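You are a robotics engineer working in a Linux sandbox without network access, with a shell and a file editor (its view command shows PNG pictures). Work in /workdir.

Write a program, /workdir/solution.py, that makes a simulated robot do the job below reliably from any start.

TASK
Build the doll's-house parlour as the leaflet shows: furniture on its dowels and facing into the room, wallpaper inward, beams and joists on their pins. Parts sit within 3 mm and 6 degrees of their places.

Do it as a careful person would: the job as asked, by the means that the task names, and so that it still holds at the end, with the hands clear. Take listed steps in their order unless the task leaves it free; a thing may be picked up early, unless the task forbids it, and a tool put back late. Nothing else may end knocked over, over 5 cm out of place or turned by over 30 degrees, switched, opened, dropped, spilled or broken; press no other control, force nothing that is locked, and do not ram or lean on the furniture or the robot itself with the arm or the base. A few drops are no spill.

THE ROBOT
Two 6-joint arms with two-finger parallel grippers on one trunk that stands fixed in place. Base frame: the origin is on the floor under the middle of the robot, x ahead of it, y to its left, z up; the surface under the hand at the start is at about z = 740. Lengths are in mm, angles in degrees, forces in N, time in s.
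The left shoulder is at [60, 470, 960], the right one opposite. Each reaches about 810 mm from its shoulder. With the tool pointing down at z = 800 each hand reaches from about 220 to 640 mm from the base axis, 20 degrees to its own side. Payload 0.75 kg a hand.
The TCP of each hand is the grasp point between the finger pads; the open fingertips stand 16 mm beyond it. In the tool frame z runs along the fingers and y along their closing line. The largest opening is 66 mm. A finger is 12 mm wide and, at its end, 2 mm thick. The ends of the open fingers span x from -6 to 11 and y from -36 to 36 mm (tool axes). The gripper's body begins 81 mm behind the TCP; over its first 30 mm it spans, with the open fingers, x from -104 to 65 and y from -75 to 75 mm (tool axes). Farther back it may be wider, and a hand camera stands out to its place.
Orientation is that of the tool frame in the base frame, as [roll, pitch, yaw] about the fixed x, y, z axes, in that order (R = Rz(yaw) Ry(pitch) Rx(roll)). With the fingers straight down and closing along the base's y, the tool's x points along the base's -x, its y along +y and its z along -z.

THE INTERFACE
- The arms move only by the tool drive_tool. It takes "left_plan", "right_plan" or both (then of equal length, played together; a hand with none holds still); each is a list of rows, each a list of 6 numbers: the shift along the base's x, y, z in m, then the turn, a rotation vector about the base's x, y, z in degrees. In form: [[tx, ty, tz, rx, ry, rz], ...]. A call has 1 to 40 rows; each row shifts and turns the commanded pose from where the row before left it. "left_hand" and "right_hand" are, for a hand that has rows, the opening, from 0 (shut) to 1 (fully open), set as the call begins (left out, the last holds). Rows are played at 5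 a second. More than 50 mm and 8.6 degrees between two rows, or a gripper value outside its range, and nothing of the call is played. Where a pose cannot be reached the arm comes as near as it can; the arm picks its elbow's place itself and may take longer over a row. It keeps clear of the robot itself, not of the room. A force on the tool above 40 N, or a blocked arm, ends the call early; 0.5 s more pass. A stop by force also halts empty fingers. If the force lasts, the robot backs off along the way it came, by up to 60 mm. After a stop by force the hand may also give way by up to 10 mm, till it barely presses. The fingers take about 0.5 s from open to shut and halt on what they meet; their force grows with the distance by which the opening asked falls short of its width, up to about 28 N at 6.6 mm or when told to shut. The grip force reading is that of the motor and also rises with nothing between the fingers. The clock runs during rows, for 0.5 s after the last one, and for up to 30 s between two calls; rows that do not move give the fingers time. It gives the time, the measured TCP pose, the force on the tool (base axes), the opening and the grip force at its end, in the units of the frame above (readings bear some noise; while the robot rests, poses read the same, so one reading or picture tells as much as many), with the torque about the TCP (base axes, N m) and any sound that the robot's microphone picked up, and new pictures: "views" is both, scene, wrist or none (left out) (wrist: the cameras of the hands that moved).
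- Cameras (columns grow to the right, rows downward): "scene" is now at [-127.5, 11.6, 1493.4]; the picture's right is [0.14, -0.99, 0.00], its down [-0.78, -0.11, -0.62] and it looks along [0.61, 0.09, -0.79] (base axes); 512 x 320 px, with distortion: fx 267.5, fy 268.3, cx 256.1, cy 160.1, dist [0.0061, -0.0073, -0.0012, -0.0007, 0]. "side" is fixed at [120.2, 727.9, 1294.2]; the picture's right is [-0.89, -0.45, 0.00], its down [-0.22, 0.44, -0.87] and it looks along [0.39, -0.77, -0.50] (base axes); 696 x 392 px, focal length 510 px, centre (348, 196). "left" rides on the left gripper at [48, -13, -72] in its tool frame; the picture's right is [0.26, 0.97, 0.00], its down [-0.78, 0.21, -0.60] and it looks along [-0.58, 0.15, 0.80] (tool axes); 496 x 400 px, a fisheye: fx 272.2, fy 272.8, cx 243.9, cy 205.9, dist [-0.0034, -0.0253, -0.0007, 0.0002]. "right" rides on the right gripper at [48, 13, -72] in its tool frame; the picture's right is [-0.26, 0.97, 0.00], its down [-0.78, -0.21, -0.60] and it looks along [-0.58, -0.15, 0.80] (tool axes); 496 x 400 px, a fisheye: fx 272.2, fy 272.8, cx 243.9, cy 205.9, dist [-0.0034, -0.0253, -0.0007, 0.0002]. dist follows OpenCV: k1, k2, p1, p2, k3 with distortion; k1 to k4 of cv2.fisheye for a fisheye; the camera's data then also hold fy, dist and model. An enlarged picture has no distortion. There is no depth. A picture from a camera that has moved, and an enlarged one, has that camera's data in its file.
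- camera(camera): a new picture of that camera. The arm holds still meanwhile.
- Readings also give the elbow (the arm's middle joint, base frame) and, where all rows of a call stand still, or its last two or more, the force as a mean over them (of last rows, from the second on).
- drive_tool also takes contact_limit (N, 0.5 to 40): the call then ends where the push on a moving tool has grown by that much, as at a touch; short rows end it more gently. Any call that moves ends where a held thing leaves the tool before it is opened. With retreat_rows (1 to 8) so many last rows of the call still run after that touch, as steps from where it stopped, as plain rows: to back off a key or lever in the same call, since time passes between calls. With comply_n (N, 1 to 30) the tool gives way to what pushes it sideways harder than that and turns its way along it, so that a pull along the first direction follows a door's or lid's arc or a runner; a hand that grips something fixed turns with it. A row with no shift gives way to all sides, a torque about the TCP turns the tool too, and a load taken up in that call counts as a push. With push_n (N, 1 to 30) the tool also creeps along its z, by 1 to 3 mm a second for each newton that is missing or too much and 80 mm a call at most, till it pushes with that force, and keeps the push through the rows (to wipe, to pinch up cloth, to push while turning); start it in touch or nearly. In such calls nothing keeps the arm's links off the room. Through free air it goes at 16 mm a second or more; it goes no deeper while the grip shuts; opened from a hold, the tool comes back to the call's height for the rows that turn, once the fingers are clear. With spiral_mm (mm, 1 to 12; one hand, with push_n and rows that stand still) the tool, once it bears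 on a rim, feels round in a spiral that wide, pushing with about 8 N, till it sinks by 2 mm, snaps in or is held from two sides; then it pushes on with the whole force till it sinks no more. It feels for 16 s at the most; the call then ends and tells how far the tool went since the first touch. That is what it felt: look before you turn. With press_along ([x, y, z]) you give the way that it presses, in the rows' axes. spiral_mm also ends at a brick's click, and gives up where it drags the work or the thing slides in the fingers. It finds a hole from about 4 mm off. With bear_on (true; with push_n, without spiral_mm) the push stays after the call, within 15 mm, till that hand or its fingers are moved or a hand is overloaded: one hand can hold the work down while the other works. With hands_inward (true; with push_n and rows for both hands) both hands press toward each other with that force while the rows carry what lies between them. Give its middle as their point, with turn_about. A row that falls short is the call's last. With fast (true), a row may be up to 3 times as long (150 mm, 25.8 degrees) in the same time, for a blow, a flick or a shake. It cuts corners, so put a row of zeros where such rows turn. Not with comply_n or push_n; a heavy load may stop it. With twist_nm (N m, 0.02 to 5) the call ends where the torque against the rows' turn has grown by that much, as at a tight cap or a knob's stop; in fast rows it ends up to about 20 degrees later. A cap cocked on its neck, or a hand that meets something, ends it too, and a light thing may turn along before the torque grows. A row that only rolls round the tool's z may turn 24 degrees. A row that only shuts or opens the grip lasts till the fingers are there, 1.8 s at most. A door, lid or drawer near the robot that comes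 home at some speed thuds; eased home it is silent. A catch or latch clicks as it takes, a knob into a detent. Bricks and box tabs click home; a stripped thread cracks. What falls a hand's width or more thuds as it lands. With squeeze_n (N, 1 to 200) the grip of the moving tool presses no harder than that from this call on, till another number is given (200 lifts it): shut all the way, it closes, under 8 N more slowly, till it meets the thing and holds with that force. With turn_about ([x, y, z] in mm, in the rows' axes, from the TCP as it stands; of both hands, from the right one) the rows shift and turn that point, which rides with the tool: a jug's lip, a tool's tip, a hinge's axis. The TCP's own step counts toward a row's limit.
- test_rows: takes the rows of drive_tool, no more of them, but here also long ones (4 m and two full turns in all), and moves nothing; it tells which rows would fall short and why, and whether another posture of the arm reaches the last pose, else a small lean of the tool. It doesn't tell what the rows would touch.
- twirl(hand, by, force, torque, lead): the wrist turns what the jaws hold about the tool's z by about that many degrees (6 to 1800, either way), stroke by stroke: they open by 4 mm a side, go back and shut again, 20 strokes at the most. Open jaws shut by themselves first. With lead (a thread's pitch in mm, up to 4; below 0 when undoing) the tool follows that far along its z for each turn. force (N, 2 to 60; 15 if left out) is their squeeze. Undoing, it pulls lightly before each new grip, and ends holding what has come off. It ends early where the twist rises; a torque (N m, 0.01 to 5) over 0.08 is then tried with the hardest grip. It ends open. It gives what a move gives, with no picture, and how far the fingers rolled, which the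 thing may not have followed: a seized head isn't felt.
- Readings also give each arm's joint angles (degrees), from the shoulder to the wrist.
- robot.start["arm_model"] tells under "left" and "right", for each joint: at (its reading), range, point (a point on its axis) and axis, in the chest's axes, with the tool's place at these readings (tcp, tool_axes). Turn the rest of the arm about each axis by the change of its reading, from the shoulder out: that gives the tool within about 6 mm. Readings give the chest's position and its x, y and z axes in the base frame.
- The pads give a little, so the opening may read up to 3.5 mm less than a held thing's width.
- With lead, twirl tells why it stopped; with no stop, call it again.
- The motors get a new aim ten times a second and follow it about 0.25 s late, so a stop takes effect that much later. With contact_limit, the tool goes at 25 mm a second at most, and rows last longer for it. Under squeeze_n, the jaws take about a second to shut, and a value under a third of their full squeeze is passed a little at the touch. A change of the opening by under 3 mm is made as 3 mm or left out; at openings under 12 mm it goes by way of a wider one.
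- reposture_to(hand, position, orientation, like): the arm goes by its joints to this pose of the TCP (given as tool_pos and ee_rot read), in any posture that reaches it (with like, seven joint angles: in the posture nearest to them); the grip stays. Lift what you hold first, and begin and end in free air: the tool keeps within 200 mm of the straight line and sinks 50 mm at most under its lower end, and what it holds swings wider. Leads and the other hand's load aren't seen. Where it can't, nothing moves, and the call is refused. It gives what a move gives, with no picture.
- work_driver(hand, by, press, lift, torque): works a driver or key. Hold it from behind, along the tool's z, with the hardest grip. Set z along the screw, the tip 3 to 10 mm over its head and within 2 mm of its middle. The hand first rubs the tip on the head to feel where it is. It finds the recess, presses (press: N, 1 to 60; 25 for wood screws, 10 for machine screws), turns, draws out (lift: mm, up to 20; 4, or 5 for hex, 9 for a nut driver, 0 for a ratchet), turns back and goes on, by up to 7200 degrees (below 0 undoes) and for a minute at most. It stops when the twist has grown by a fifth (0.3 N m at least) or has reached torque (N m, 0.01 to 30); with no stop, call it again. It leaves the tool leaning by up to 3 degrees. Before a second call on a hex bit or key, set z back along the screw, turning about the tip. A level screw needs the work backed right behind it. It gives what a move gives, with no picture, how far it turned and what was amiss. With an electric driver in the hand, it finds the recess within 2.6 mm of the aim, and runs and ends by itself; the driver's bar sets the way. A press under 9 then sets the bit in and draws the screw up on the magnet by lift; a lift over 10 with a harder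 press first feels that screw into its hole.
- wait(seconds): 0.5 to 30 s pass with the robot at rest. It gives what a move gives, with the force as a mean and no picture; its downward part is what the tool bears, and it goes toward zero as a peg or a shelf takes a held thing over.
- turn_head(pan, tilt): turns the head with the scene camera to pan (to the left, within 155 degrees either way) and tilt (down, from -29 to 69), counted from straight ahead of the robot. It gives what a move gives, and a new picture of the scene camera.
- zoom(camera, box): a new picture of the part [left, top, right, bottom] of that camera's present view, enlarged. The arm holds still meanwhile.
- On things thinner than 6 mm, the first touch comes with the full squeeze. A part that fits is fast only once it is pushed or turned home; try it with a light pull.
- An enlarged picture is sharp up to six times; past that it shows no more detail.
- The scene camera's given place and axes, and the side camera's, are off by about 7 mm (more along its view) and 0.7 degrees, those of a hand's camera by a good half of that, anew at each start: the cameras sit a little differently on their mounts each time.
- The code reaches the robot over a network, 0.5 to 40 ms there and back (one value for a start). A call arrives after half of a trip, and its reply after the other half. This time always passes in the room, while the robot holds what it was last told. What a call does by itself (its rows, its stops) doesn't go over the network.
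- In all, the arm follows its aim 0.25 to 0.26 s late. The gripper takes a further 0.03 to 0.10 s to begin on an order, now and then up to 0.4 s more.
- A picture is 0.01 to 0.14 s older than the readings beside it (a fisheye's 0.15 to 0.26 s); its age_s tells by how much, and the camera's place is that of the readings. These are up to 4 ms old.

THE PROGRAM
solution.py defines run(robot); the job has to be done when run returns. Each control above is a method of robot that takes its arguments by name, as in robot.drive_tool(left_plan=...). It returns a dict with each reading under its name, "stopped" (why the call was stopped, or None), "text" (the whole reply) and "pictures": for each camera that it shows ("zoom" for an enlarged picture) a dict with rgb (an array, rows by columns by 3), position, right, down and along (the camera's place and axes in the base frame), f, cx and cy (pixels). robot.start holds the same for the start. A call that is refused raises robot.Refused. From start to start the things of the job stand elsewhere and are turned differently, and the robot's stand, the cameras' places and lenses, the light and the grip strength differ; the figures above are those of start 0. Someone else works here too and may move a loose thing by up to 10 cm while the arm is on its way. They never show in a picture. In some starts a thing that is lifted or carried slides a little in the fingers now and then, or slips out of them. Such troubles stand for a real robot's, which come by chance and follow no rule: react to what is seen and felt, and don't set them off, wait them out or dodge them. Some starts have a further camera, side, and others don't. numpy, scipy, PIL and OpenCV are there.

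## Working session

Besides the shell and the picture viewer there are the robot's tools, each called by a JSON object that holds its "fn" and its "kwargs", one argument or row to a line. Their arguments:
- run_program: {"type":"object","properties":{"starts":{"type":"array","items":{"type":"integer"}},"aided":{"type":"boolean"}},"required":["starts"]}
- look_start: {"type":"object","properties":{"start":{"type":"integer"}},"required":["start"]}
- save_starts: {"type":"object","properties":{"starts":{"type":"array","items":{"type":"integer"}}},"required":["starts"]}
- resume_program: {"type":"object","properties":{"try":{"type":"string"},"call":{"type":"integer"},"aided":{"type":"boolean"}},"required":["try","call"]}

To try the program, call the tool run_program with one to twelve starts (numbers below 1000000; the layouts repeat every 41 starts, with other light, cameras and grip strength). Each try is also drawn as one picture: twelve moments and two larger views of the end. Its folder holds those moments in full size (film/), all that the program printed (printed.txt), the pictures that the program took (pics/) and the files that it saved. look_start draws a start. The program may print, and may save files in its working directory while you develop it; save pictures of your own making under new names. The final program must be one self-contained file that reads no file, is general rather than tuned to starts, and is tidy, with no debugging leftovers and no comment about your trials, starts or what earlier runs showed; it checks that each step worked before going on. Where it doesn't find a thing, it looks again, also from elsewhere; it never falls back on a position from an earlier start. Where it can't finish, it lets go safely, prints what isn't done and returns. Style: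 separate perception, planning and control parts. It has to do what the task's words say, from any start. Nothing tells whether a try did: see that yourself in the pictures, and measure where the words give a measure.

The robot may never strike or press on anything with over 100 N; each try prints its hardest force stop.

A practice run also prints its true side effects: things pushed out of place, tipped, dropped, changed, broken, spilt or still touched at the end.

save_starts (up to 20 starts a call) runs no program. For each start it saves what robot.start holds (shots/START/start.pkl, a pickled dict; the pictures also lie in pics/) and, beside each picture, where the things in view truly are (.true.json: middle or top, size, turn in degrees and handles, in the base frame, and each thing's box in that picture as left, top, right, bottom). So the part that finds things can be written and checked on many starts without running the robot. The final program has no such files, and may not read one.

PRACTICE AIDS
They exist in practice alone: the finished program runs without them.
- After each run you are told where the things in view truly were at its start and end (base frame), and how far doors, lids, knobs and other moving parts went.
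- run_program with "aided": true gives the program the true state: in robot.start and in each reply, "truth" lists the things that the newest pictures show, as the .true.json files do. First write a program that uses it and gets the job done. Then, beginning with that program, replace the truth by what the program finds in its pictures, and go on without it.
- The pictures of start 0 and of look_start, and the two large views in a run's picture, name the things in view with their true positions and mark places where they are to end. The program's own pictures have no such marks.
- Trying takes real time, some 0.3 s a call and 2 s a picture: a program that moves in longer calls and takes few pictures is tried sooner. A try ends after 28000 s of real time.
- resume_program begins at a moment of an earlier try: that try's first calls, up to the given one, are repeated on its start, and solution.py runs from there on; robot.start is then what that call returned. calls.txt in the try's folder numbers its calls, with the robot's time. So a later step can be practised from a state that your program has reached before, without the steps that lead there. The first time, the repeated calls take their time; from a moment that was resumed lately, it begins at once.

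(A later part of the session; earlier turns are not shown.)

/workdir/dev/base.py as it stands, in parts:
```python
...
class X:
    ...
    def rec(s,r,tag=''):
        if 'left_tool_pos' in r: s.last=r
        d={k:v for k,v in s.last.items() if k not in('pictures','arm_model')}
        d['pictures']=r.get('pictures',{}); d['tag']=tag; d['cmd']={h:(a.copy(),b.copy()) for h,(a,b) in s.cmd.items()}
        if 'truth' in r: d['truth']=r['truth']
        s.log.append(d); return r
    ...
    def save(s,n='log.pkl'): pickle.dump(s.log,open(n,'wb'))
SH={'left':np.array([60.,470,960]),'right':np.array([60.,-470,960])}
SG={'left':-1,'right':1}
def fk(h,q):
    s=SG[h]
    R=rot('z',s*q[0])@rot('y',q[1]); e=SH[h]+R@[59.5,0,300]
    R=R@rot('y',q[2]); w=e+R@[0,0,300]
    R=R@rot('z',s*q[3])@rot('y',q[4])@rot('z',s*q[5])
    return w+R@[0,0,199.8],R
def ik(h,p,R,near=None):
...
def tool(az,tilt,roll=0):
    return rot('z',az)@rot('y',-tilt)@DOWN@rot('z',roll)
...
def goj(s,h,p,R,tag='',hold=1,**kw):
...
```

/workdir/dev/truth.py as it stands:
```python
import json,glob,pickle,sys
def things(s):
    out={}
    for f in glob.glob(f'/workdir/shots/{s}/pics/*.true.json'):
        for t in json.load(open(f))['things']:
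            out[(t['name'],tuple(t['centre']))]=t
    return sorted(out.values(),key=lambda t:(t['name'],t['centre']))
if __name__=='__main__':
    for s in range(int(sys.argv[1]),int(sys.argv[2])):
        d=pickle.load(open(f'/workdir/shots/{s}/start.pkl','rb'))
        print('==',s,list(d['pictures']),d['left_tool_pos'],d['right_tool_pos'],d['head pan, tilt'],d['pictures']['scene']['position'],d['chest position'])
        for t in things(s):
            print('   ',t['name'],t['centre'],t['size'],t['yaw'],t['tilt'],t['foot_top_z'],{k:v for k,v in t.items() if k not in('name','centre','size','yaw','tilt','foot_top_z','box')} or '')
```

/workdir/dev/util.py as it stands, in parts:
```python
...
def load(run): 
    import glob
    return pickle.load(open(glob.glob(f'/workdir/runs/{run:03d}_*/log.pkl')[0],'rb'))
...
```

```bash
cd /workdir; cat > dev/r1.py <<'E'
import sys; sys.path.insert(0,'dev')
from truth import things
from base import *
from collections import Counter
O=Counter()
for s in range(30):
    c=[t for t in things(s) if 'clock' in t['name']]
    w=[t for t in things(s) if 'post' in t['name']]
    o=(w[0]['centre'][0]+145,w[0]['centre'][1]-194); O[o]+=1
print(O)
T={'dress':(52,61,80),'fire':(52,0,55),'clock':(53,-63,75),'table':(-18,32,45),'chair':(-14,-42,45),'pFL':(-65,100,100),'pBL':(65,100,100),'pFR':(-65,-100,100),'pBR':(65,-100,100),
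'long':(65,0,115),'door':(0,-100,115),'win':(0,100,115),'bF':(-65,0,135),'bB':(65,0,135),'jL':(0,36,145),'jR':(0,-36,145)}
for o in O:
  print(o)
  for n,t in T.items():
    p=np.array(t)+[o[0],o[1],750];s=n.ljust(6)
    for h in('left','right'):
      for az in (0,90*SG[h],45*SG[h]):
        ok=[th for th in range(0,91,5) if np.linalg.norm(p-199.8*tool(az,th)[:,2]-SH[h])<598]
        s+=f' {h[0]}{abs(az)}:'+(f'{ok[0]:2d}' if ok else '--')
    print('  ',s)
E
python3 dev/r1.py
```

```text
Counter({(560.0, 20.0): 9, (560.0, -80.0): 4, (510.0, 20.0): 4, (560.0, -130.0): 2, (460.0, -30.0): 2, (610.0, 20.0): 2, (560.0, -30.0): 2, (510.0, -80.0): 2, (460.0, -130.0): 1, (610.0, -30.0): 1, (460.0, 20.0): 1})
(560.0, 20.0)
   dress  l0:30 l90:55 l45:25 r0:-- r90:-- r45:70
   fire   l0:55 l90:-- l45:40 r0:-- r90:-- r45:45
   clock  l0:-- l90:-- l45:55 r0:45 r90:-- r45:35
   table  l0:20 l90:20 l45:15 r0:-- r90:65 r45:35
   chair  l0:50 l90:50 l45:30 r0:30 r90:30 r45:20
   pFL    l0: 0 l90: 0 l45: 0 r0:-- r90:65 r45:45
   pBL    l0:30 l90:55 l45:25 r0:-- r90:-- r45:--
   pFR    l0:-- l90:45 l45:35 r0: 0 r90: 0 r45: 0
   pBR    l0:-- l90:-- l45:80 r0:40 r90:-- r45:30
   long   l0:60 l90:-- l45:40 r0:-- r90:-- r45:50
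   door   l0:-- l90:-- l45:50 r0:20 r90:25 r45:15
   win    l0:10 l90:15 l45:10 r0:-- r90:-- r45:65
   bF     l0:20 l90:20 l45:15 r0:35 r90:30 r45:20
   bB     l0:60 l90:-- l45:45 r0:-- r90:-- r45:50
   jL     l0:25 l90:35 l45:20 r0:-- r90:-- r45:45
   jR     l0:55 l90:55 l45:35 r0:40 r90:45 r45:30
(560.0, -130.0)
   dress  l0:-- l90:-- l45:65 r0:35 r90:60 r45:30
   fire   l0:-- l90:-- l45:-- r0:20 r90:35 r45:20
   clock  l0:-- l90:-- l45:-- r0:10 r90:20 r45:10
   table  l0:-- l90:-- l45:50 r0: 5 r90:10 r45: 5
   chair  l0:-- l90:-- l45:-- r0: 0 r90: 0 r45: 0
   pFL    l0:35 l90:30 l45:25 r0:15 r90:15 r45:10
   pBL    l0:-- l90:-- l45:55 r0:55 r90:-- r45:40
   pFR    l0:-- l90:-- l45:-- r0: 0 r90: 0 r45: 0
   pBR    l0:-- l90:-- l45:-- r0:10 r90:20 r45:10
   long   l0:-- l90:-- l45:-- r0:25 r90:50 r45:25
   door   l0:-- l90:-- l45:-- r0: 0 r90: 0 r45: 0
   win    l0:60 l90:60 l45:35 r0:35 r90:40 r45:25
   bF     l0:-- l90:75 l45:50 r0: 0 r90: 0 r45: 0
   bB     l0:-- l90:-- l45:-- r0:30 r90:50 r45:25
   jL     l0:-- l90:-- l45:55 r0:20 r90:25 r45:15
   jR     l0:-- l90:-- l45:-- r0: 5 r90: 5 r45: 5
(460.0, -30.0)
   dress  l0:15 l90:20 l45:15 r0:40 r90:35 r45:25
   fire   l0:40 l90:35 l45:25 r0:15 r90:15 r45:10
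   clock  l0:-- l90:65 l45:40 r0: 0 r90: 0 r45: 0
   table  l0: 5 l90: 5 l45: 5 r0: 5 r90: 5 r45: 5
   chair  l0:45 l90:30 l45:25 r0: 0 r90: 0 r45: 0
   pFL    l0: 0 l90: 0 l45: 0 r0:30 r90:15 r45:15
   pBL    l0:10 l90:10 l45:10 r0:-- r90:60 r45:40
   pFR    l0:-- l90:35 l45:30 r0: 0 r90: 0 r45: 0
   pBR    l0:-- l90:-- l45:55 r0: 0 r90: 0 r45: 0
   long   l0:45 l90:45 l45:30 r0:25 r90:25 r45:15
   door   l0:-- l90:55 l45:45 r0: 0 r90: 0 r45: 0
   win    l0: 0 l90: 0 l45: 0 r0:50 r90:35 r45:25
   bF     l0:10 l90:10 l45: 5 r0: 0 r90: 0 r45: 0
   bB     l0:50 l90:45 l45:30 r0:25 r90:25 r45:20
   jL     l0:15 l90:15 l45:10 r0:20 r90:15 r45:15
   jR     l0:50 l90:35 l45:25 r0: 0 r90: 0 r45: 0
(460.0, -130.0)
   dress  l0:-- l90:50 l45:35 r0: 5 r90: 5 r45: 5
   fire   l0:-- l90:-- l45:55 r0: 0 r90: 0 r45: 0
   clock  l0:-- l90:-- l45:-- r0: 0 r90: 0 r45: 0
   table  l0:-- l90:35 l45:30 r0: 0 r90: 0 r45: 0
   chair  l0:-- l90:-- l45:55 r0: 0 r90: 0 r45: 0
   pFL    l0:10 l90: 5 l45: 5 r0: 0 r90: 0 r45: 0
   pBL    l0:45 l90:40 l45:30 r0:20 r90:25 r45:15
   pFR    l0:-- l90:-- l45:-- r0: 0 r90: 0 r45: 0
   pBR    l0:-- l90:-- l45:-- r0: 0 r90: 0 r45: 0
   long   l0:-- l90:-- l45:55 r0: 0 r90: 0 r45: 0
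   door   l0:-- l90:-- l45:-- r0: 0 r90: 0 r45: 0
   win    l0:25 l90:20 l45:15 r0: 5 r90: 5 r45: 5
   bF     l0:-- l90:35 l45:35 r0: 0 r90: 0 r45: 0
   bB     l0:-- l90:-- l45:60 r0: 0 r90: 0 r45: 0
   jL     l0:-- l90:40 l45:35 r0: 0 r90: 0 r45: 0
   jR     l0:-- l90:75 l45:55 r0: 0 r90: 0 r45: 0
(560.0, -80.0)
   dress  l0:-- l90:-- l45:45 r0:55 r90:-- r45:40
   fire   l0:-- l90:-- l45:70 r0:30 r90:55 r45:25
   clock  l0:-- l90:-- l45:-- r0:20 r90:35 r45:15
   table  l0:-- l90:60 l45:35 r0:20 r90:25 r45:15
   chair  l0:-- l90:-- l45:60 r0: 5 r90: 5 r45: 5
   pFL    l0:15 l90:15 l45:10 r0:30 r90:30 r45:20
   pBL    l0:60 l90:-- l45:40 r0:-- r90:-- r45:50
   pFR    l0:-- l90:-- l45:75 r0: 0 r90: 0 r45: 0
   pBR    l0:-- l90:-- l45:-- r0:15 r90:35 r45:15
   long   l0:-- l90:-- l45:75 r0:40 r90:-- r45:30
   door   l0:-- l90:-- l45:-- r0: 0 r90: 0 r45: 0
   win    l0:35 l90:40 l45:25 r0:55 r90:55 r45:35
   bF     l0:-- l90:50 l45:35 r0: 0 r90: 0 r45: 0
   bB     l0:-- l90:-- l45:75 r0:40 r90:-- r45:30
   jL     l0:80 l90:70 l45:40 r0:30 r90:35 r45:25
   jR     l0:-- l90:-- l45:65 r0:15 r90:20 r45:10
(610.0, -30.0)
   dress  l0:-- l90:-- l45:50 r0:-- r90:-- r45:75
   fire   l0:-- l90:-- l45:-- r0:-- r90:-- r45:50
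   clock  l0:-- l90:-- l45:-- r0:45 r90:-- r45:40
   table  l0:55 l90:-- l45:35 r0:60 r90:-- r45:35
   chair  l0:-- l90:-- l45:60 r0:30 r90:45 r45:25
   pFL    l0:15 l90:20 l45:15 r0:-- r90:-- r45:45
   pBL    l0:60 l90:-- l45:45 r0:-- r90:-- r45:--
   pFR    l0:-- l90:-- l45:65 r0: 5 r90: 5 r45: 5
   pBR    l0:-- l90:-- l45:-- r0:40 r90:-- r45:35
   long   l0:-- l90:-- l45:-- r0:-- r90:-- r45:55
   door   l0:-- l90:-- l45:-- r0:20 r90:40 r45:20
   win    l0:35 l90:60 l45:30 r0:-- r90:-- r45:60
   bF     l0:55 l90:55 l45:35 r0:30 r90:35 r45:20
   bB     l0:-- l90:-- l45:85 r0:-- r90:-- r45:55
   jL     l0:65 l90:-- l45:45 r0:75 r90:-- r45:45
   jR     l0:-- l90:-- l45:60 r0:40 r90:60 r45:30
(460.0, 20.0)
   dress  l0: 5 l90: 5 l45: 5 r0:-- r90:55 r45:40
   fire   l0:20 l90:20 l45:15 r0:35 r90:30 r45:25
   clock  l0:50 l90:40 l45:30 r0:15 r90:15 r45:10
   table  l0: 0 l90: 0 l45: 0 r0:30 r90:20 r45:15
   chair  l0:15 l90:15 l45:10 r0: 0 r90: 0 r45: 0
   pFL    l0: 0 l90: 0 l45: 0 r0:-- r90:30 r45:30
   pBL    l0: 0 l90: 0 l45: 0 r0:-- r90:-- r45:55
   pFR    l0:35 l90:20 l45:20 r0: 0 r90: 0 r45: 0
   pBR    l0:-- l90:65 l45:40 r0:10 r90:10 r45: 5
   long   l0:25 l90:25 l45:20 r0:40 r90:40 r45:25
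   door   l0:60 l90:35 l45:30 r0: 0 r90: 0 r45: 0
   win    l0: 0 l90: 0 l45: 0 r0:-- r90:50 r45:40
   bF     l0: 0 l90: 0 l45: 0 r0: 5 r90: 5 r45: 5
   bB     l0:30 l90:30 l45:20 r0:45 r90:40 r45:30
   jL     l0: 0 l90: 0 l45: 0 r0:45 r90:30 r45:25
   jR     l0:25 l90:20 l45:15 r0:10 r90:10 r45:10
(610.0, 20.0)
   dress  l0:50 l90:-- l45:40 r0:-- r90:-- r45:--
   fire   l0:-- l90:-- l45:55 r0:-- r90:-- r45:70
   clock  l0:-- l90:-- l45:-- r0:75 r90:-- r45:50
   table  l0:35 l90:50 l45:25 r0:-- r90:-- r45:50
   chair  l0:-- l90:-- l45:45 r0:45 r90:-- r45:35
   pFL    l0: 5 l90: 5 l45: 5 r0:-- r90:-- r45:60
   pBL    l0:45 l90:-- l45:40 r0:-- r90:-- r45:--
   pFR    l0:-- l90:-- l45:45 r0:15 r90:15 r45:10
   pBR    l0:-- l90:-- l45:-- r0:55 r90:-- r45:45
   long   l0:-- l90:-- l45:60 r0:-- r90:-- r45:75
   door   l0:-- l90:-- l45:65 r0:35 r90:55 r45:25
   win    l0:25 l90:40 l45:20 r0:-- r90:-- r45:--
   bF     l0:35 l90:35 l45:25 r0:50 r90:50 r45:30
   bB     l0:-- l90:-- l45:60 r0:-- r90:-- r45:75
   jL     l0:40 l90:65 l45:35 r0:-- r90:-- r45:60
   jR     l0:-- l90:-- l45:45 r0:60 r90:-- r45:40
(560.0, -30.0)
   dress  l0:50 l90:-- l45:35 r0:-- r90:-- r45:50
   fire   l0:-- l90:-- l45:50 r0:50 r90:-- r45:35
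   clock  l0:-- l90:-- l45:-- r0:30 r90:50 r45:25
   table  l0:35 l90:35 l45:25 r0:40 r90:40 r45:25
   chair  l0:-- l90:-- l45:45 r0:15 r90:15 r45:10
   pFL    l0: 0 l90: 0 l45: 0 r0:65 r90:45 r45:30
   pBL    l0:40 l90:-- l45:30 r0:-- r90:-- r45:70
   pFR    l0:-- l90:80 l45:50 r0: 0 r90: 0 r45: 0
   pBR    l0:-- l90:-- l45:-- r0:25 r90:50 r45:25
   long   l0:-- l90:-- l45:55 r0:55 r90:-- r45:40
   door   l0:-- l90:-- l45:70 r0:10 r90:10 r45: 5
   win    l0:20 l90:25 l45:15 r0:-- r90:-- r45:45
   bF     l0:40 l90:35 l45:25 r0:15 r90:15 r45:10
   bB     l0:-- l90:-- l45:55 r0:55 r90:-- r45:40
   jL     l0:45 l90:50 l45:30 r0:50 r90:55 r45:35
   jR     l0:-- l90:-- l45:45 r0:25 r90:30 r45:20
(510.0, 20.0)
   dress  l0:20 l90:25 l45:15 r0:-- r90:-- r45:50
   fire   l0:35 l90:40 l45:25 r0:55 r90:60 r45:35
   clock  l0:-- l90:-- l45:40 r0:30 r90:35 r45:20
   table  l0: 5 l90: 5 l45: 5 r0:45 r90:35 r45:25
   chair  l0:30 l90:25 l45:20 r0:15 r90:15 r45:10
   pFL    l0: 0 l90: 0 l45: 0 r0:-- r90:45 r45:35
   pBL    l0:15 l90:20 l45:10 r0:-- r90:-- r45:70
   pFR    l0:50 l90:30 l45:25 r0: 0 r90: 0 r45: 0
   pBR    l0:-- l90:-- l45:55 r0:25 r90:30 r45:20
   long   l0:40 l90:50 l45:30 r0:60 r90:70 r45:40
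   door   l0:-- l90:55 l45:40 r0: 5 r90: 5 r45: 5
   win    l0: 0 l90: 0 l45: 0 r0:-- r90:-- r45:50
   bF     l0: 5 l90: 5 l45: 5 r0:20 r90:15 r45:15
   bB     l0:45 l90:50 l45:30 r0:65 r90:70 r45:40
   jL     l0:15 l90:15 l45:10 r0:60 r90:45 r45:35
   jR     l0:40 l90:35 l45:25 r0:25 r90:25 r45:20
(510.0, -80.0)
   dress  l0:55 l90:60 l45:35 r0:35 r90:40 r45:25
   fire   l0:-- l90:-- l45:50 r0:15 r90:20 r45:15
   clock  l0:-- l90:-- l45:-- r0: 5 r90: 5 r45: 5
   table  l0:45 l90:35 l45:25 r0: 5 r90: 5 r45: 5
   chair  l0:-- l90:-- l45:45 r0: 0 r90: 0 r45: 0
   pFL    l0: 5 l90: 5 l45: 5 r0:20 r90:15 r45:10
   pBL    l0:40 l90:50 l45:30 r0:60 r90:75 r45:40
   pFR    l0:-- l90:-- l45:60 r0: 0 r90: 0 r45: 0
   pBR    l0:-- l90:-- l45:-- r0: 0 r90: 0 r45: 0
   long   l0:-- l90:-- l45:55 r0:25 r90:30 r45:20
   door   l0:-- l90:-- l45:-- r0: 0 r90: 0 r45: 0
   win    l0:20 l90:20 l45:15 r0:35 r90:35 r45:25
   bF     l0:55 l90:35 l45:25 r0: 0 r90: 0 r45: 0
   bB     l0:-- l90:-- l45:55 r0:25 r90:35 r45:20
   jL     l0:50 l90:45 l45:30 r0:15 r90:20 r45:15
   jR     l0:-- l90:75 l45:50 r0: 0 r90: 0 r45: 0
```

```bash
cd /workdir; cat > dev/e5.py <<'E'
def run(robot):
    x=X(robot)
    H=('left','right')
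    def rows_to(h,q):
        a,A=x.cmd[h]; b,B=fk(h,q); x.cmd[h]=(b,B)
        return list((b-a)/1000)+list(Rot.from_matrix(B@A.T).as_rotvec(degrees=True))
    def jmove(qs,hold=1,tag=''):
        kw={h+'_plan':[rows_to(h,qs[h])]+[[0]*6]*hold for h in H}
        r=x.rec(robot.drive_tool(**kw),tag)
        if r['stopped'] or 'reach' in r['text']: print(r['text'])
    x.rec(robot.wait(seconds=1),'w0')
    for k,(p,az,t) in enumerate([((400,300,950),0,0),((600,220,950),0,45),((610,190,930),-90,70),((620,150,930),0,60),((450,200,930),-90,20)]):
        q0={}
        for h in H:
            s=-SG[h]; P=np.array(p)*[1,s,1]; R=tool(az*s,t); q0[h]=ik(h,P,R)
            print(k,h,q0[h])
            if k in(0,3):
                r=robot.reposture_to(hand=h,position=P.tolist(),orientation=Rot.from_matrix(R).as_euler('xyz',degrees=True).tolist(),like=np.insert(q0[h],2,0).tolist())
                x.cmd[h]=(P.astype(float),R); x.rec(r,f'rep{k}')
                if k==0 and h=='left': print(r['text'])
            else: x.goj(h,P,R,tag=f'go{k}')
        for w in (0.5,1,3,10): x.rec(robot.wait(seconds=w),f'wait{k}')
        seq=list(np.arange(1,9)*0.3)+list(2.4-np.arange(1,17)*0.3)+list(-2.4+np.arange(1,9)*0.3)+list(np.arange(1,9)*0.04)
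        for d in seq: jmove({h:q0[h]+d for h in H},tag=f'tri{k}')
        for w in (0.5,1,3,10): x.rec(robot.wait(seconds=w),f'waitb{k}')
    x.save()
E
cat dev/base.py dev/e5.py > solution.py
```

```text
(no output)
```

{"fn": "run_program", "kwargs": {
  "starts": [0],
  "aided": true
}}

```text
start 0: the program ran to its end; ended at 409 s after 261 calls; force stops 0; side effects: none; picture: runs/009_start0/film.png
truly, at the start (base frame, mm): model fireplace middle [436.0, -81.0, 776.0], turned 46.0 degrees; model dresser middle [442.0, -399.0, 779.0], turned 26.0 degrees; model longcase clock middle [468.0, -332.0, 792.0], turned -90.0 degrees; round model table middle [380.0, -183.0, 766.0], turned -89.0 degrees; model armchair middle [444.0, -211.0, 772.0], turned -165.0 degrees; slotted corner post middle [415.0, 370.0, 819.0], turned -90.0 degrees; slotted corner post middle [415.0, 318.0, 819.0], turned -90.0 degrees; slotted corner post middle [415.0, 266.0, 819.0], turned -90.0 degrees; slotted corner post middle [415.0, 214.0, 819.0], turned -90.0 degrees; long wall panel middle [656.0, 292.0, 804.0], turned -90.0 degrees; window wall panel middle [587.0, 292.0, 804.0], turned -90.0 degrees; door wall panel middle [513.0, 292.0, 804.0], turned -90.0 degrees; long ceiling beam middle [662.0, -255.0, 767.0], turned -90.0 degrees; pale ceiling joist middle [566.0, -256.0, 762.0], turned -90.0 degrees; long ceiling beam middle [614.0, -255.0, 767.0], turned -90.0 degrees; pale ceiling joist middle [523.0, -255.0, 762.0], turned -90.0 degrees
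truly, at the end (base frame, mm): model fireplace middle [436.0, -81.0, 776.0], turned 46.0 degrees; model dresser middle [442.0, -399.0, 779.0], turned 26.0 degrees; model longcase clock middle [468.0, -332.0, 792.0], turned -90.0 degrees; round model table middle [380.0, -183.0, 766.0], turned -90.0 degrees; model armchair middle [444.0, -211.0, 772.0], turned -165.0 degrees; slotted corner post middle [415.0, 370.0, 819.0], turned -90.0 degrees; slotted corner post middle [415.0, 318.0, 819.0], turned -90.0 degrees; slotted corner post middle [415.0, 266.0, 819.0], turned -90.0 degrees; slotted corner post middle [415.0, 214.0, 819.0], turned -90.0 degrees; long wall panel middle [656.0, 292.0, 804.0], turned -90.0 degrees; window wall panel middle [581.0, 292.0, 804.0], turned -90.0 degrees; door wall panel middle [513.0, 292.0, 804.0], turned -90.0 degrees; long ceiling beam middle [662.0, -255.0, 767.0], turned -90.0 degrees; pale ceiling joist middle [566.0, -256.0, 762.0], turned -90.0 degrees; long ceiling beam middle [614.0, -255.0, 767.0], turned -90.0 degrees; pale ceiling joist middle [523.0, -255.0, 762.0], turned -90.0 degrees
0 left [ 26.56505118   7.33980127 102.15987117  -0.          70.50032756
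  26.56505118]
time: 2.8
left_tool_pos: [398.4, 299.4, 940.7]
left_ee_rot: [179.3, -1.4, -179.8]
left_contact_force: [3.7, -1.1, -0.1]
left_ft_torque: [0.02, 0.03, 0.03]
left_opening: 65.9
left_gripper_force: 0.1
left_joint angles: [26.7, 8.7, 0.0, 102.2, 0.0, 70.7, 26.8]
left_elbow: [152.9, 422.9, 1247.9]
right_tool_pos: [313.3, -164.4, 1040.1]
right_ee_rot: [-179.2, -0.7, -179.7]
right_contact_force: [0.8, 0.3, -0.6]
right_ft_torque: [-0.01, -0.07, -0.02]
right_opening: 65.9
right_gripper_force: 0.1
right_joint angles: [50.3, 8.0, 0.0, 83.7, 0.1, 89.3, 50.0]
right_elbow: [123.9, -391.8, 1248.8]
chest position: [0.1, -0.1, 960.0]
chest axes: [[1.0, 0.0, 0.0], [0.0, 1.0, 0.0], [0.0, 0.0, 1.0]]
head pan, tilt: [8.3, 51.8]
0 right [ 26.56505118   7.33980127 102.15987117   0.          70.50032756
  26.56505118]
1 left [ 32.08797191  27.34890326  83.72118909 -40.20279648  35.58606458
  58.41177535]
go1 left cmd [600. 220. 950.] err [ -3.3   5.  -12.4] rerr [0.9 1.7 0.2] F [-2.3, 1.8, 0.4] 
1 right [ 32.08797191  27.34890326  83.72118909 -40.20279648  35.58606458
  58.41177535]
go1 right cmd [ 600. -220.  950.] err [ -3.3  -4.4 -11.3] rerr [-0.9  1.4 -0.3] F [-3.1, -1.3, 1.0] 
2 left [   9.52137855   52.40021337   56.57862421   73.59323225   75.03545137
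 -105.12679315]
go2 left cmd [610. 190. 930.] err [ -4.2  -1.2 -14.3] rerr [0.9 1.7 0. ] F [-6.2, 1.1, 1.0] 
2 right [   9.52137855   52.40021337   56.57862421   73.59323225   75.03545137
 -105.12679315]
go2 right cmd [ 610. -190.  930.] err [ -4.6   2.1 -12.9] rerr [-0.8  1.7  0.2] F [-3.9, -0.8, 1.0] 
3 left [ 39.58875763  38.02261893  77.61004218 -73.63364538  35.1137677
  92.71478746]
3 right [ 39.58875763  38.02261893  77.61004218 -73.63364538  35.1137677
  92.71478746]
4 left [ 27.34294865  19.8333661   90.50455895  20.18230082  61.71238513
 -71.0586142 ]
go4 left cmd [450. 200. 930.] err [ -2.9   0.  -15.6] rerr [ 1.   1.6 -0.1] F [3.9, -2.5, 0.4] 
4 right [ 27.34294865  19.8333661   90.50455895  20.18230082  61.71238513
 -71.0586142 ]
go4 right cmd [ 450. -200.  930.] err [ -3.2   1.2 -15.2] rerr [-1.   1.6  0.2] F [3.8, 1.8, 0.7]
```

```bash
cd /workdir; cat > dev/a2.py <<'E'
import sys; sys.path.insert(0,'dev')
from base import *
from util import *
L=load(9)
def rq(d,h): return ik(h,d[h+'_tool_pos'],Rot.from_euler('xyz',d[h+'_ee_rot'],degrees=True).as_matrix())
import cv2
W,Hh=330,170
im=np.full((Hh*5,W*6,3),255,np.uint8)
for k in range(5):
    D=[d for d in L if d['tag'] in(f'wait{k}',f'tri{k}',f'waitb{k}')]
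    for h,col in(('left',(255,0,0)),('right',(0,0,255))):
        C=np.array([ik(h,*d['cmd'][h]) for d in D]);Q=np.array([rq(d,h) for d in D]);QJ=np.array([np.delete(d[h+'_joint angles'],2) for d in D])
        for j in range(6):
            pts=np.c_[j*W+W/2+(C[:,j]-C[0,j])*50,k*Hh+Hh/2-(Q[:,j]-C[:,j])*45].astype(int)
            cv2.line(im,(j*W,k*Hh+Hh//2),(j*W+W-20,k*Hh+Hh//2),(0,0,0))
            for s in(-1,1): cv2.line(im,(j*W,k*Hh+Hh//2+45*s),(j*W+W-20,k*Hh+Hh//2+45*s),(200,200,200))
            cv2.polylines(im,[pts],False,col,1,cv2.LINE_AA)
            for p in pts: cv2.circle(im,tuple(p),2,col,-1)
        print(k,h,'wait',(Q-C)[[0,3]].round(2).tolist(),'\n   waitb',(Q-C)[[-5,-4,-1]].round(2).tolist(),'ikdiff',np.abs(Q-QJ).max(0))
cv2.imwrite('v/m.png',im)
print([d['time'] for d in L[:14]])
E
python3 dev/a2.py
```

```text
0 left wait [[0.19, 1.3, 0.19, 0.01, 0.08, 0.27], [0.16, 1.06, 0.46, -0.04, -0.05, 0.27]] 
   waitb [[-0.31, 0.35, 0.32, 0.06, -0.02, -0.45], [-0.31, 0.34, 0.35, 0.06, -0.04, -0.44], [-0.29, 0.38, 0.57, 0.15, -0.12, -0.46]] ikdiff [0.09 0.08 0.11 0.09 0.15 0.16]
0 right wait [[0.21, 0.43, 0.08, 0.01, 0.17, 0.51], [0.16, 0.59, 0.19, -0.04, 0.25, 0.37]] 
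   waitb [[-0.28, 0.45, 0.31, -0.12, -0.02, -0.15], [-0.29, 0.5, 0.27, -0.08, 0.07, -0.18], [-0.16, 0.62, 0.35, -0.07, -0.13, -0.15]] ikdiff [0.1  0.08 0.14 0.11 0.13 0.18]
1 left wait [[-0.23, 0.59, 0.68, 0.68, 0.34, -0.76], [-0.11, 0.74, 0.47, 0.47, 0.27, -0.52]] 
   waitb [[-0.31, 0.66, 0.46, -0.48, 0.04, 0.17], [-0.31, 0.69, 0.4, -0.28, 0.09, 0.07], [-0.17, 0.8, 0.53, -0.4, 0.01, 0.22]] ikdiff [0.07 0.07 0.18 0.28 0.13 0.29]
1 right wait [[-0.13, 0.47, 0.86, -0.02, 0.33, -0.02], [-0.06, 0.66, 0.6, 0.1, 0.34, -0.09]] 
   waitb [[-0.28, 0.58, 0.47, -0.52, -0.17, 0.49], [-0.28, 0.58, 0.51, -0.56, -0.2, 0.55], [-0.14, 0.7, 0.71, -0.49, -0.22, 0.49]] ikdiff [0.08 0.09 0.12 0.29 0.14 0.31]
2 left wait [[0.19, 0.73, 0.84, -0.51, -0.4, 0.21], [0.15, 0.95, 0.52, -0.57, -0.23, 0.3]] 
   waitb [[-0.28, 1.08, 0.21, -0.51, -0.03, -0.29], [-0.26, 1.0, 0.36, -0.45, -0.17, -0.37], [-0.13, 1.25, -0.0, -0.4, -0.05, -0.31]] ikdiff [0.07 0.13 0.21 0.12 0.15 0.17]
2 right wait [[0.34, 0.51, 1.06, -0.52, -0.33, 0.34], [0.22, 0.68, 0.84, -0.45, -0.28, 0.25]] 
   waitb [[-0.39, 0.89, 0.35, -0.55, 0.09, -0.2], [-0.38, 0.89, 0.34, -0.54, 0.09, -0.2], [-0.25, 0.94, 0.48, -0.45, -0.08, -0.27]] ikdiff [0.07 0.15 0.28 0.15 0.14 0.15]
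3 left wait [[-0.36, 2.02, 0.16, 0.49, -0.15, -0.41], [-0.24, 1.74, 0.43, 0.17, -0.13, -0.07]] 
   waitb [[-0.36, 0.6, 0.24, -0.2, -0.08, 0.16], [-0.37, 0.58, 0.37, -0.35, -0.21, 0.29], [-0.21, 0.77, 0.6, -0.39, -0.13, 0.37]] ikdiff [0.07 0.08 0.13 0.27 0.12 0.31]
3 right wait [[-0.33, 2.28, 0.04, 0.66, 0.09, -0.68], [-0.22, 1.88, 0.23, 0.76, -0.05, -0.81]] 
   waitb [[-0.42, 0.48, 0.55, -0.12, -0.35, 0.01], [-0.38, 0.53, 0.51, -0.13, -0.22, 0.05], [-0.2, 0.77, 0.57, 0.02, -0.02, 0.02]] ikdiff [0.06 0.11 0.14 0.27 0.15 0.28]
4 left wait [[0.13, 1.47, 0.55, -0.14, -0.17, 0.06], [0.06, 1.24, 0.7, -0.09, -0.23, 0.09]] 
   waitb [[-0.33, 0.33, 0.65, -0.15, -0.36, -0.52], [-0.34, 0.37, 0.64, -0.11, -0.28, -0.56], [-0.13, 0.44, 0.84, -0.2, -0.29, -0.3]] ikdiff [0.09 0.12 0.15 0.15 0.15 0.11]
4 right wait [[0.37, 1.67, 0.24, -0.17, -0.11, 0.25], [0.27, 1.51, 0.31, -0.18, 0.01, 0.18]] 
   waitb [[-0.37, 0.39, 0.54, -0.35, -0.17, -0.34], [-0.32, 0.39, 0.55, -0.46, -0.16, -0.25], [-0.23, 0.48, 0.75, -0.3, -0.18, -0.33]] ikdiff [0.07 0.09 0.16 0.15 0.14 0.12]
[1.5, 2.8, 3.9, 4.9, 6.5, 10.0, 20.5, 21.4, 22.3, 23.2, 24.1, 25.1, 26.0, 26.9]
```

View /workdir/v/m.png

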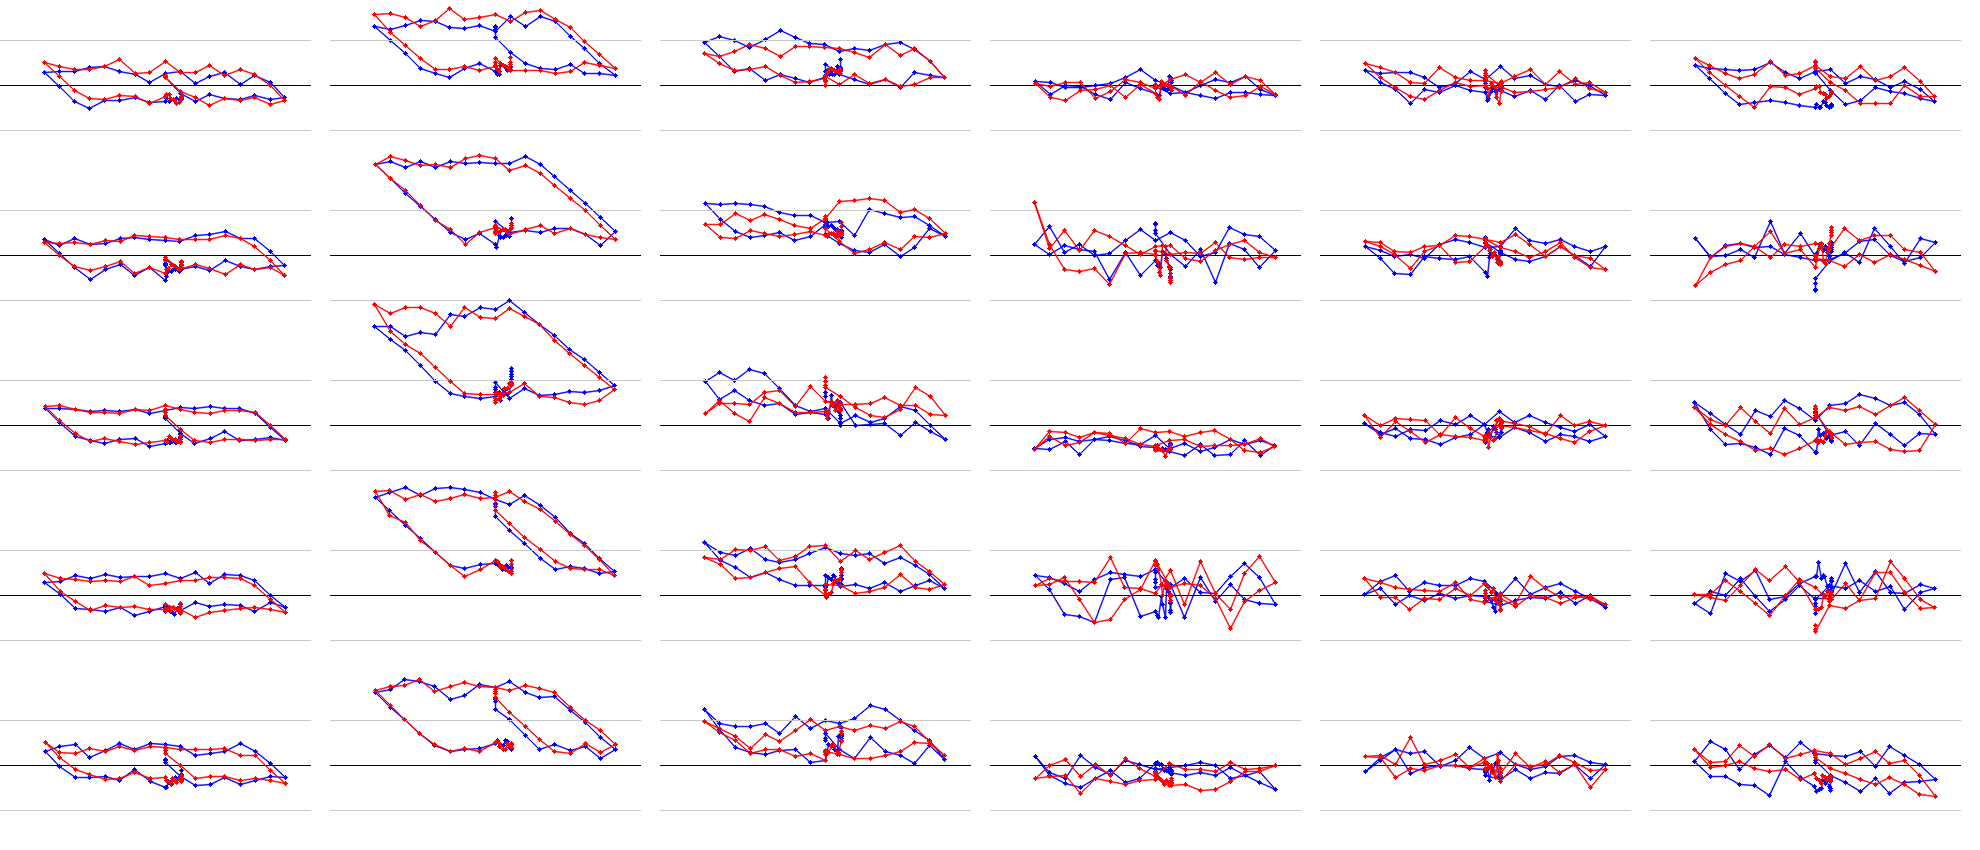

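```bash
cd /workdir; cat > dev/a3.py <<'E'
import sys; sys.path.insert(0,'dev')
from base import *
from util import *
L=load(9)
k=3;h='left'
D=[d for d in L if d['tag'] in(f'wait{k}',f'tri{k}',f'waitb{k}')]
C0=ik(h,*D[0]['cmd'][h])
for d in D:
    C=ik(h,*d['cmd'][h]);QJ=np.delete(d[h+'_joint angles'],2);p,R=fk(h,QJ)
    Rr=Rot.from_euler('xyz',d[h+'_ee_rot'],degrees=True).as_matrix()
    print(f'{C[0]-C0[0]:5.2f}',QJ-C,np.array(d[h+'_tool_pos'])-d['cmd'][h][0],Rot.from_matrix(Rr@d['cmd'][h][1].T).as_rotvec(degrees=True),np.array(d[h+'_tool_pos'])-p,d[h+'_contact_force'],d[h+'_ft_torque'])
E
python3 dev/a3.py
```

```text
 0.00 [-0.39  2.08  0.19  0.53 -0.11 -0.41] [ -0.2   4.4 -24.4] [1.32 1.98 0.24] [ 0.01 -0.54  0.85] [2.6, -3.3, -1.5] [-0.02, 0.02, -0.05]
 0.00 [-0.29  1.98  0.19  0.43 -0.11 -0.41] [ -0.3   4.3 -24.2] [1.32 1.88 0.24] [ 0.28  0.41 -0.22] [3.2, -2.7, -0.9] [0.01, 0.01, -0.03]
 0.00 [-0.29  1.98  0.29  0.43 -0.11 -0.41] [ -0.5   4.  -23.8] [1.32 1.88 0.24] [ 0.41 -0.16  0.87] [2.6, -2.5, -1.1] [-0.02, 0.03, 0.0]
 0.00 [-0.19  1.78  0.39  0.43 -0.11 -0.31] [ -1.2   3.8 -22.6] [1.26 1.78 0.16] [0.45 0.46 0.55] [3.6, -1.1, -1.3] [0.0, 0.04, -0.04]
 0.30 [-0.29  1.48  0.19  0.33 -0.21 -0.21] [  0.23   3.76 -17.4 ] [0.82 1.38 0.21] [0.49 0.41 0.84] [3.7, -1.5, -0.9] [-0.01, 0.01, -0.05]
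 0.60 [-0.19  1.18  0.29 -0.37 -0.11  0.49] [  0.     2.47 -13.43] [0.58 0.77 0.21] [ 0.28 -0.36  0.9 ] [2.0, 0.1, 0.3] [-0.01, 0.06, -0.11]
 0.90 [-0.29  0.88  0.09  0.53 -0.11 -0.11] [ -0.07   3.21 -10.6 ] [0.28 0.96 0.42] [-0.18 -0.02  0.57] [0.2, 0.0, 0.0] [-0.03, 0.0, -0.03]
 1.20 [-0.29  0.58  0.29 -0.07 -0.11  0.39] [ 0.01  2.99 -7.91] [0.19 0.56 0.36] [-0.28 -0.57  0.27] [0.5, -0.9, 1.1] [-0.02, 0.01, -0.04]
 1.50 [-0.19  0.68 -0.01  0.23  0.19 -0.01] [ 0.33  3.21 -7.75] [0.3  0.66 0.44] [ 0.05  0.28 -0.1 ] [-0.3, 1.0, 0.3] [-0.04, -0.02, -0.03]
 1.80 [-0.39  0.58  0.19 -0.07 -0.11 -0.11] [ 0.9   3.97 -7.63] [0.46 0.56 0.19] [-0.19 -0.32 -0.2 ] [0.0, 0.4, 2.4] [0.04, -0.02, -0.11]
 2.10 [-0.19  0.48  0.29 -0.07 -0.11 -0.01] [-0.38  2.87 -6.86] [0.45 0.47 0.19] [-0.06  0.21  0.12] [-0.3, -0.5, 2.0] [0.04, 0.04, -0.1]
 2.40 [-0.29  0.48  0.19 -0.07 -0.31 -0.11] [ 0.79  2.51 -6.32] [0.32 0.39 0.02] [ 0.24 -0.12  0.03] [0.0, 0.0, 1.3] [0.0, 0.01, -0.08]
 2.10 [ 0.01  0.78  0.49  0.43 -0.01 -0.01] [ -2.88   1.97 -12.46] [0.51 1.17 0.17] [ 0.19 -0.16 -0.13] [-0.8, 0.8, 0.9] [0.0, 0.0, 0.04]
 1.80 [ 0.31  1.08  0.79  0.63 -0.01 -0.31] [ -6.     0.37 -17.83] [ 1.05  1.76 -0.09] [ 0.28 -0.1   0.09] [-0.6, 0.6, 0.0] [0.01, 0.0, 0.07]
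 1.50 [ 0.41  1.38  0.79  0.63  0.29 -0.11] [ -6.97   0.41 -20.85] [1.16 1.85 0.08] [ 0.04 -0.28  0.32] [-2.8, 1.4, -1.0] [-0.02, -0.03, 0.02]
 1.20 [ 0.41  1.68  0.79  0.03  0.09 -0.01] [ -6.39  -0.31 -23.41] [ 1.6   1.83 -0.25] [ 0.07 -0.28  0.17] [-1.9, 1.2, -0.5] [0.03, -0.01, 0.01]
 0.90 [ 0.21  1.98  0.89  0.23 -0.01  0.09] [ -6.27   1.51 -28.  ] [ 1.58  2.23 -0.06] [-0.22 -0.41  0.  ] [-0.2, 0.0, -2.4] [-0.06, -0.01, -0.03]
 0.60 [ 0.51  2.28  0.79  0.53  0.39 -0.11] [ -7.8    0.37 -30.73] [1.83 2.53 0.06] [-0.01  0.14  0.41] [-1.7, 0.0, -1.1] [-0.04, -0.02, 0.0]
 0.30 [ 0.41  1.98  0.99  0.13 -0.01  0.19] [ -6.67   0.06 -28.9 ] [ 1.61  2.35 -0.2 ] [ 0.34  0.22 -0.1 ] [-0.3, -0.4, -2.2] [0.01, -0.01, -0.02]
 0.00 [ 0.41  2.08  1.09  0.53  0.19 -0.11] [ -7.9   0.5 -31.7] [ 1.9   2.75 -0.01] [-0.27 -0.22 -0.36] [-0.3, -0.5, -1.8] [0.03, -0.01, 0.07]
-0.30 [ 0.41  2.28  0.89  0.63  0.29 -0.01] [ -6.87   0.68 -32.34] [1.77 2.68 0.19] [0.11 0.27 0.14] [-0.3, -0.3, -1.3] [0.01, 0.02, 0.06]
-0.60 [ 0.41  2.28  0.79  0.63  0.19 -0.31] [ -6.29  -0.3  -32.51] [ 1.85  2.69 -0.08] [ 0.13  0.15 -0.55] [0.3, -0.1, -1.7] [-0.03, 0.03, 0.08]
-0.90 [ 0.41  2.38  0.69  0.53  0.19 -0.41] [ -5.76  -0.44 -32.71] [ 2.03  2.7  -0.17] [ 0.06  0.47 -0.38] [-0.8, -0.6, -1.0] [0.05, 0.03, 0.03]
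-1.20 [ 0.41  2.38  0.79  0.43  0.29 -0.11] [ -5.86  -1.04 -32.64] [ 1.87  2.64 -0.08] [-0.09 -0.49  0.34] [0.6, -1.1, -0.9] [-0.02, 0.01, 0.02]
-1.50 [0.41 2.28 0.89 0.33 0.19 0.09] [ -5.62  -0.59 -32.41] [ 1.66  2.59 -0.1 ] [0.09 0.34 0.15] [0.8, -0.4, -1.0] [0.02, 0.0, 0.09]
-1.80 [ 0.41  2.38  0.79  0.43  0.39 -0.31] [ -5.51  -0.6  -33.7 ] [2.04 2.7  0.05] [-0.26  0.07 -0.47] [-0.6, 0.2, -1.2] [-0.01, -0.01, 0.05]
-2.10 [ 0.31  2.28  0.89  0.63  0.29 -0.11] [ -4.85   0.14 -33.32] [1.76 2.76 0.13] [ 0.06  0.15 -0.01] [-0.7, 0.0, -2.0] [0.0, 0.02, 0.02]
-2.40 [ 0.31  2.18  1.09  0.53  0.09 -0.31] [ -5.12  -0.18 -33.87] [ 1.88  2.89 -0.17] [ 0.03  0.32 -0.26] [-1.0, 1.0, -1.6] [-0.01, 0.01, 0.02]
-2.10 [ 0.01  1.88  0.79  0.13  0.09 -0.51] [ -2.35   2.14 -26.92] [ 1.95  2.14 -0.01] [0.11 0.19 0.34] [1.1, 0.3, -1.1] [0.04, -0.01, -0.04]
-1.80 [-0.29  1.58  0.59 -0.37 -0.21  0.29] [  0.19   3.7  -21.  ] [1.09 1.46 0.16] [0.13 0.17 0.52] [3.7, -2.7, -0.8] [0.03, 0.01, 0.0]
-1.50 [-0.29  1.28  0.39 -0.47 -0.11  0.19] [  0.88   4.01 -16.11] [1.08 1.02 0.24] [0.19 0.55 0.33] [2.4, -1.9, 0.2] [-0.05, 0.0, -0.04]
-1.20 [-0.39  0.98  0.49 -0.47 -0.11  0.39] [  0.94   4.56 -13.14] [0.79 0.8  0.28] [ 0.02 -0.16  0.58] [2.8, -0.4, 1.0] [0.0, 0.02, -0.01]
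-0.90 [-0.29  0.68  0.29  0.43  0.09 -0.21] [  0.04   3.96 -10.41] [0.49 0.98 0.42] [-0.11 -0.06 -0.01] [1.0, 0.0, 1.1] [-0.04, 0.0, 0.03]
-0.60 [-0.49  0.58  0.19  0.53 -0.01 -0.21] [ 1.31  5.   -8.71] [0.21 0.85 0.55] [-0.11 -0.43  0.01] [0.1, 0.9, 0.3] [-0.06, -0.06, -0.05]
-0.30 [-0.39  0.68  0.19 -0.27 -0.01  0.09] [ 1.53  4.18 -8.14] [0.66 0.42 0.28] [-0.04 -0.26  0.28] [0.3, 0.1, 1.3] [0.02, 0.02, -0.05]
 0.00 [-0.29  0.78  0.09 -0.17 -0.01  0.19] [ 0.8  3.2 -8.6] [0.46 0.5  0.28] [-0.33 -0.09  0.36] [0.5, 0.1, 0.6] [0.0, 0.06, -0.04]
 0.04 [-0.33  0.74  0.15 -0.31 -0.05  0.25] [ 1.1   3.33 -8.11] [0.5  0.41 0.23] [-0.21 -0.34  0.59] [1.0, 0.3, 0.8] [0.03, 0.0, -0.04]
 0.08 [-0.37  0.7   0.41 -0.45 -0.09  0.61] [ 0.8   4.26 -9.42] [0.39 0.53 0.43] [-0.05 -0.31  0.41] [-0.2, 0.0, 0.8] [0.0, 0.0, 0.04]
 0.12 [-0.41  0.66  0.37  0.01 -0.13  0.37] [ 0.6   4.19 -9.63] [0.28 0.75 0.42] [-0.14 -0.57  0.27] [-0.5, -0.1, 0.4] [0.03, -0.04, 0.05]
 0.16 [-0.35  0.62  0.33 -0.13 -0.17  0.33] [ 0.81  4.32 -9.05] [0.27 0.67 0.29] [ 0.11  0.42 -0.1 ] [1.3, -0.9, 1.2] [0.01, 0.03, 0.03]
 0.20 [-0.39  0.58  0.39 -0.37 -0.31  0.29] [ 1.31  4.25 -8.26] [0.42 0.49 0.11] [0.33 0.32 0.27] [1.3, -0.6, 1.2] [0.04, 0.02, 0.01]
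 0.24 [-0.33  0.64  0.35  0.19 -0.05  0.15] [ 0.32  4.17 -9.48] [0.35 0.81 0.49] [ 0.15 -0.06  0.34] [-1.7, 1.1, 0.7] [-0.01, -0.02, 0.08]
 0.28 [-0.37  0.6   0.31  0.05 -0.09  0.11] [ 0.72  4.1  -8.79] [0.4  0.72 0.35] [ 0.04 -0.25  0.07] [0.8, 0.1, 1.0] [0.03, 0.02, 0.03]
 0.32 [-0.41  0.56  0.27 -0.19 -0.13  0.07] [ 1.13  4.12 -8.01] [0.49 0.54 0.29] [-0.17 -0.33 -0.27] [0.6, 0.5, 1.5] [0.05, 0.03, 0.0]
 0.32 [-0.41  0.56  0.27 -0.19 -0.13  0.07] [ 0.93  4.12 -8.41] [0.49 0.54 0.19] [-0.37 -0.33 -0.67] [0.6, -0.8, -0.2] [0.02, 0.02, 0.02]
 0.32 [-0.41  0.56  0.37 -0.19 -0.13  0.07] [ 0.83  4.12 -8.71] [0.54 0.64 0.17] [-0.14 -0.6  -0.28] [1.6, 0.3, 0.8] [0.05, 0.03, 0.02]
 0.32 [-0.31  0.66  0.47 -0.19 -0.13  0.07] [ 0.53  4.02 -9.81] [0.6  0.64 0.16] [ 0.5  -0.04  0.42] [0.9, -0.8, 1.3] [0.01, 0.02, 0.01]
 0.32 [-0.21  0.76  0.57 -0.19 -0.23  0.17] [ -0.77   3.52 -12.01] [0.76 0.83 0.11] [0.15 0.45 0.03] [1.3, -0.1, 0.6] [0.01, 0.04, -0.02]
```

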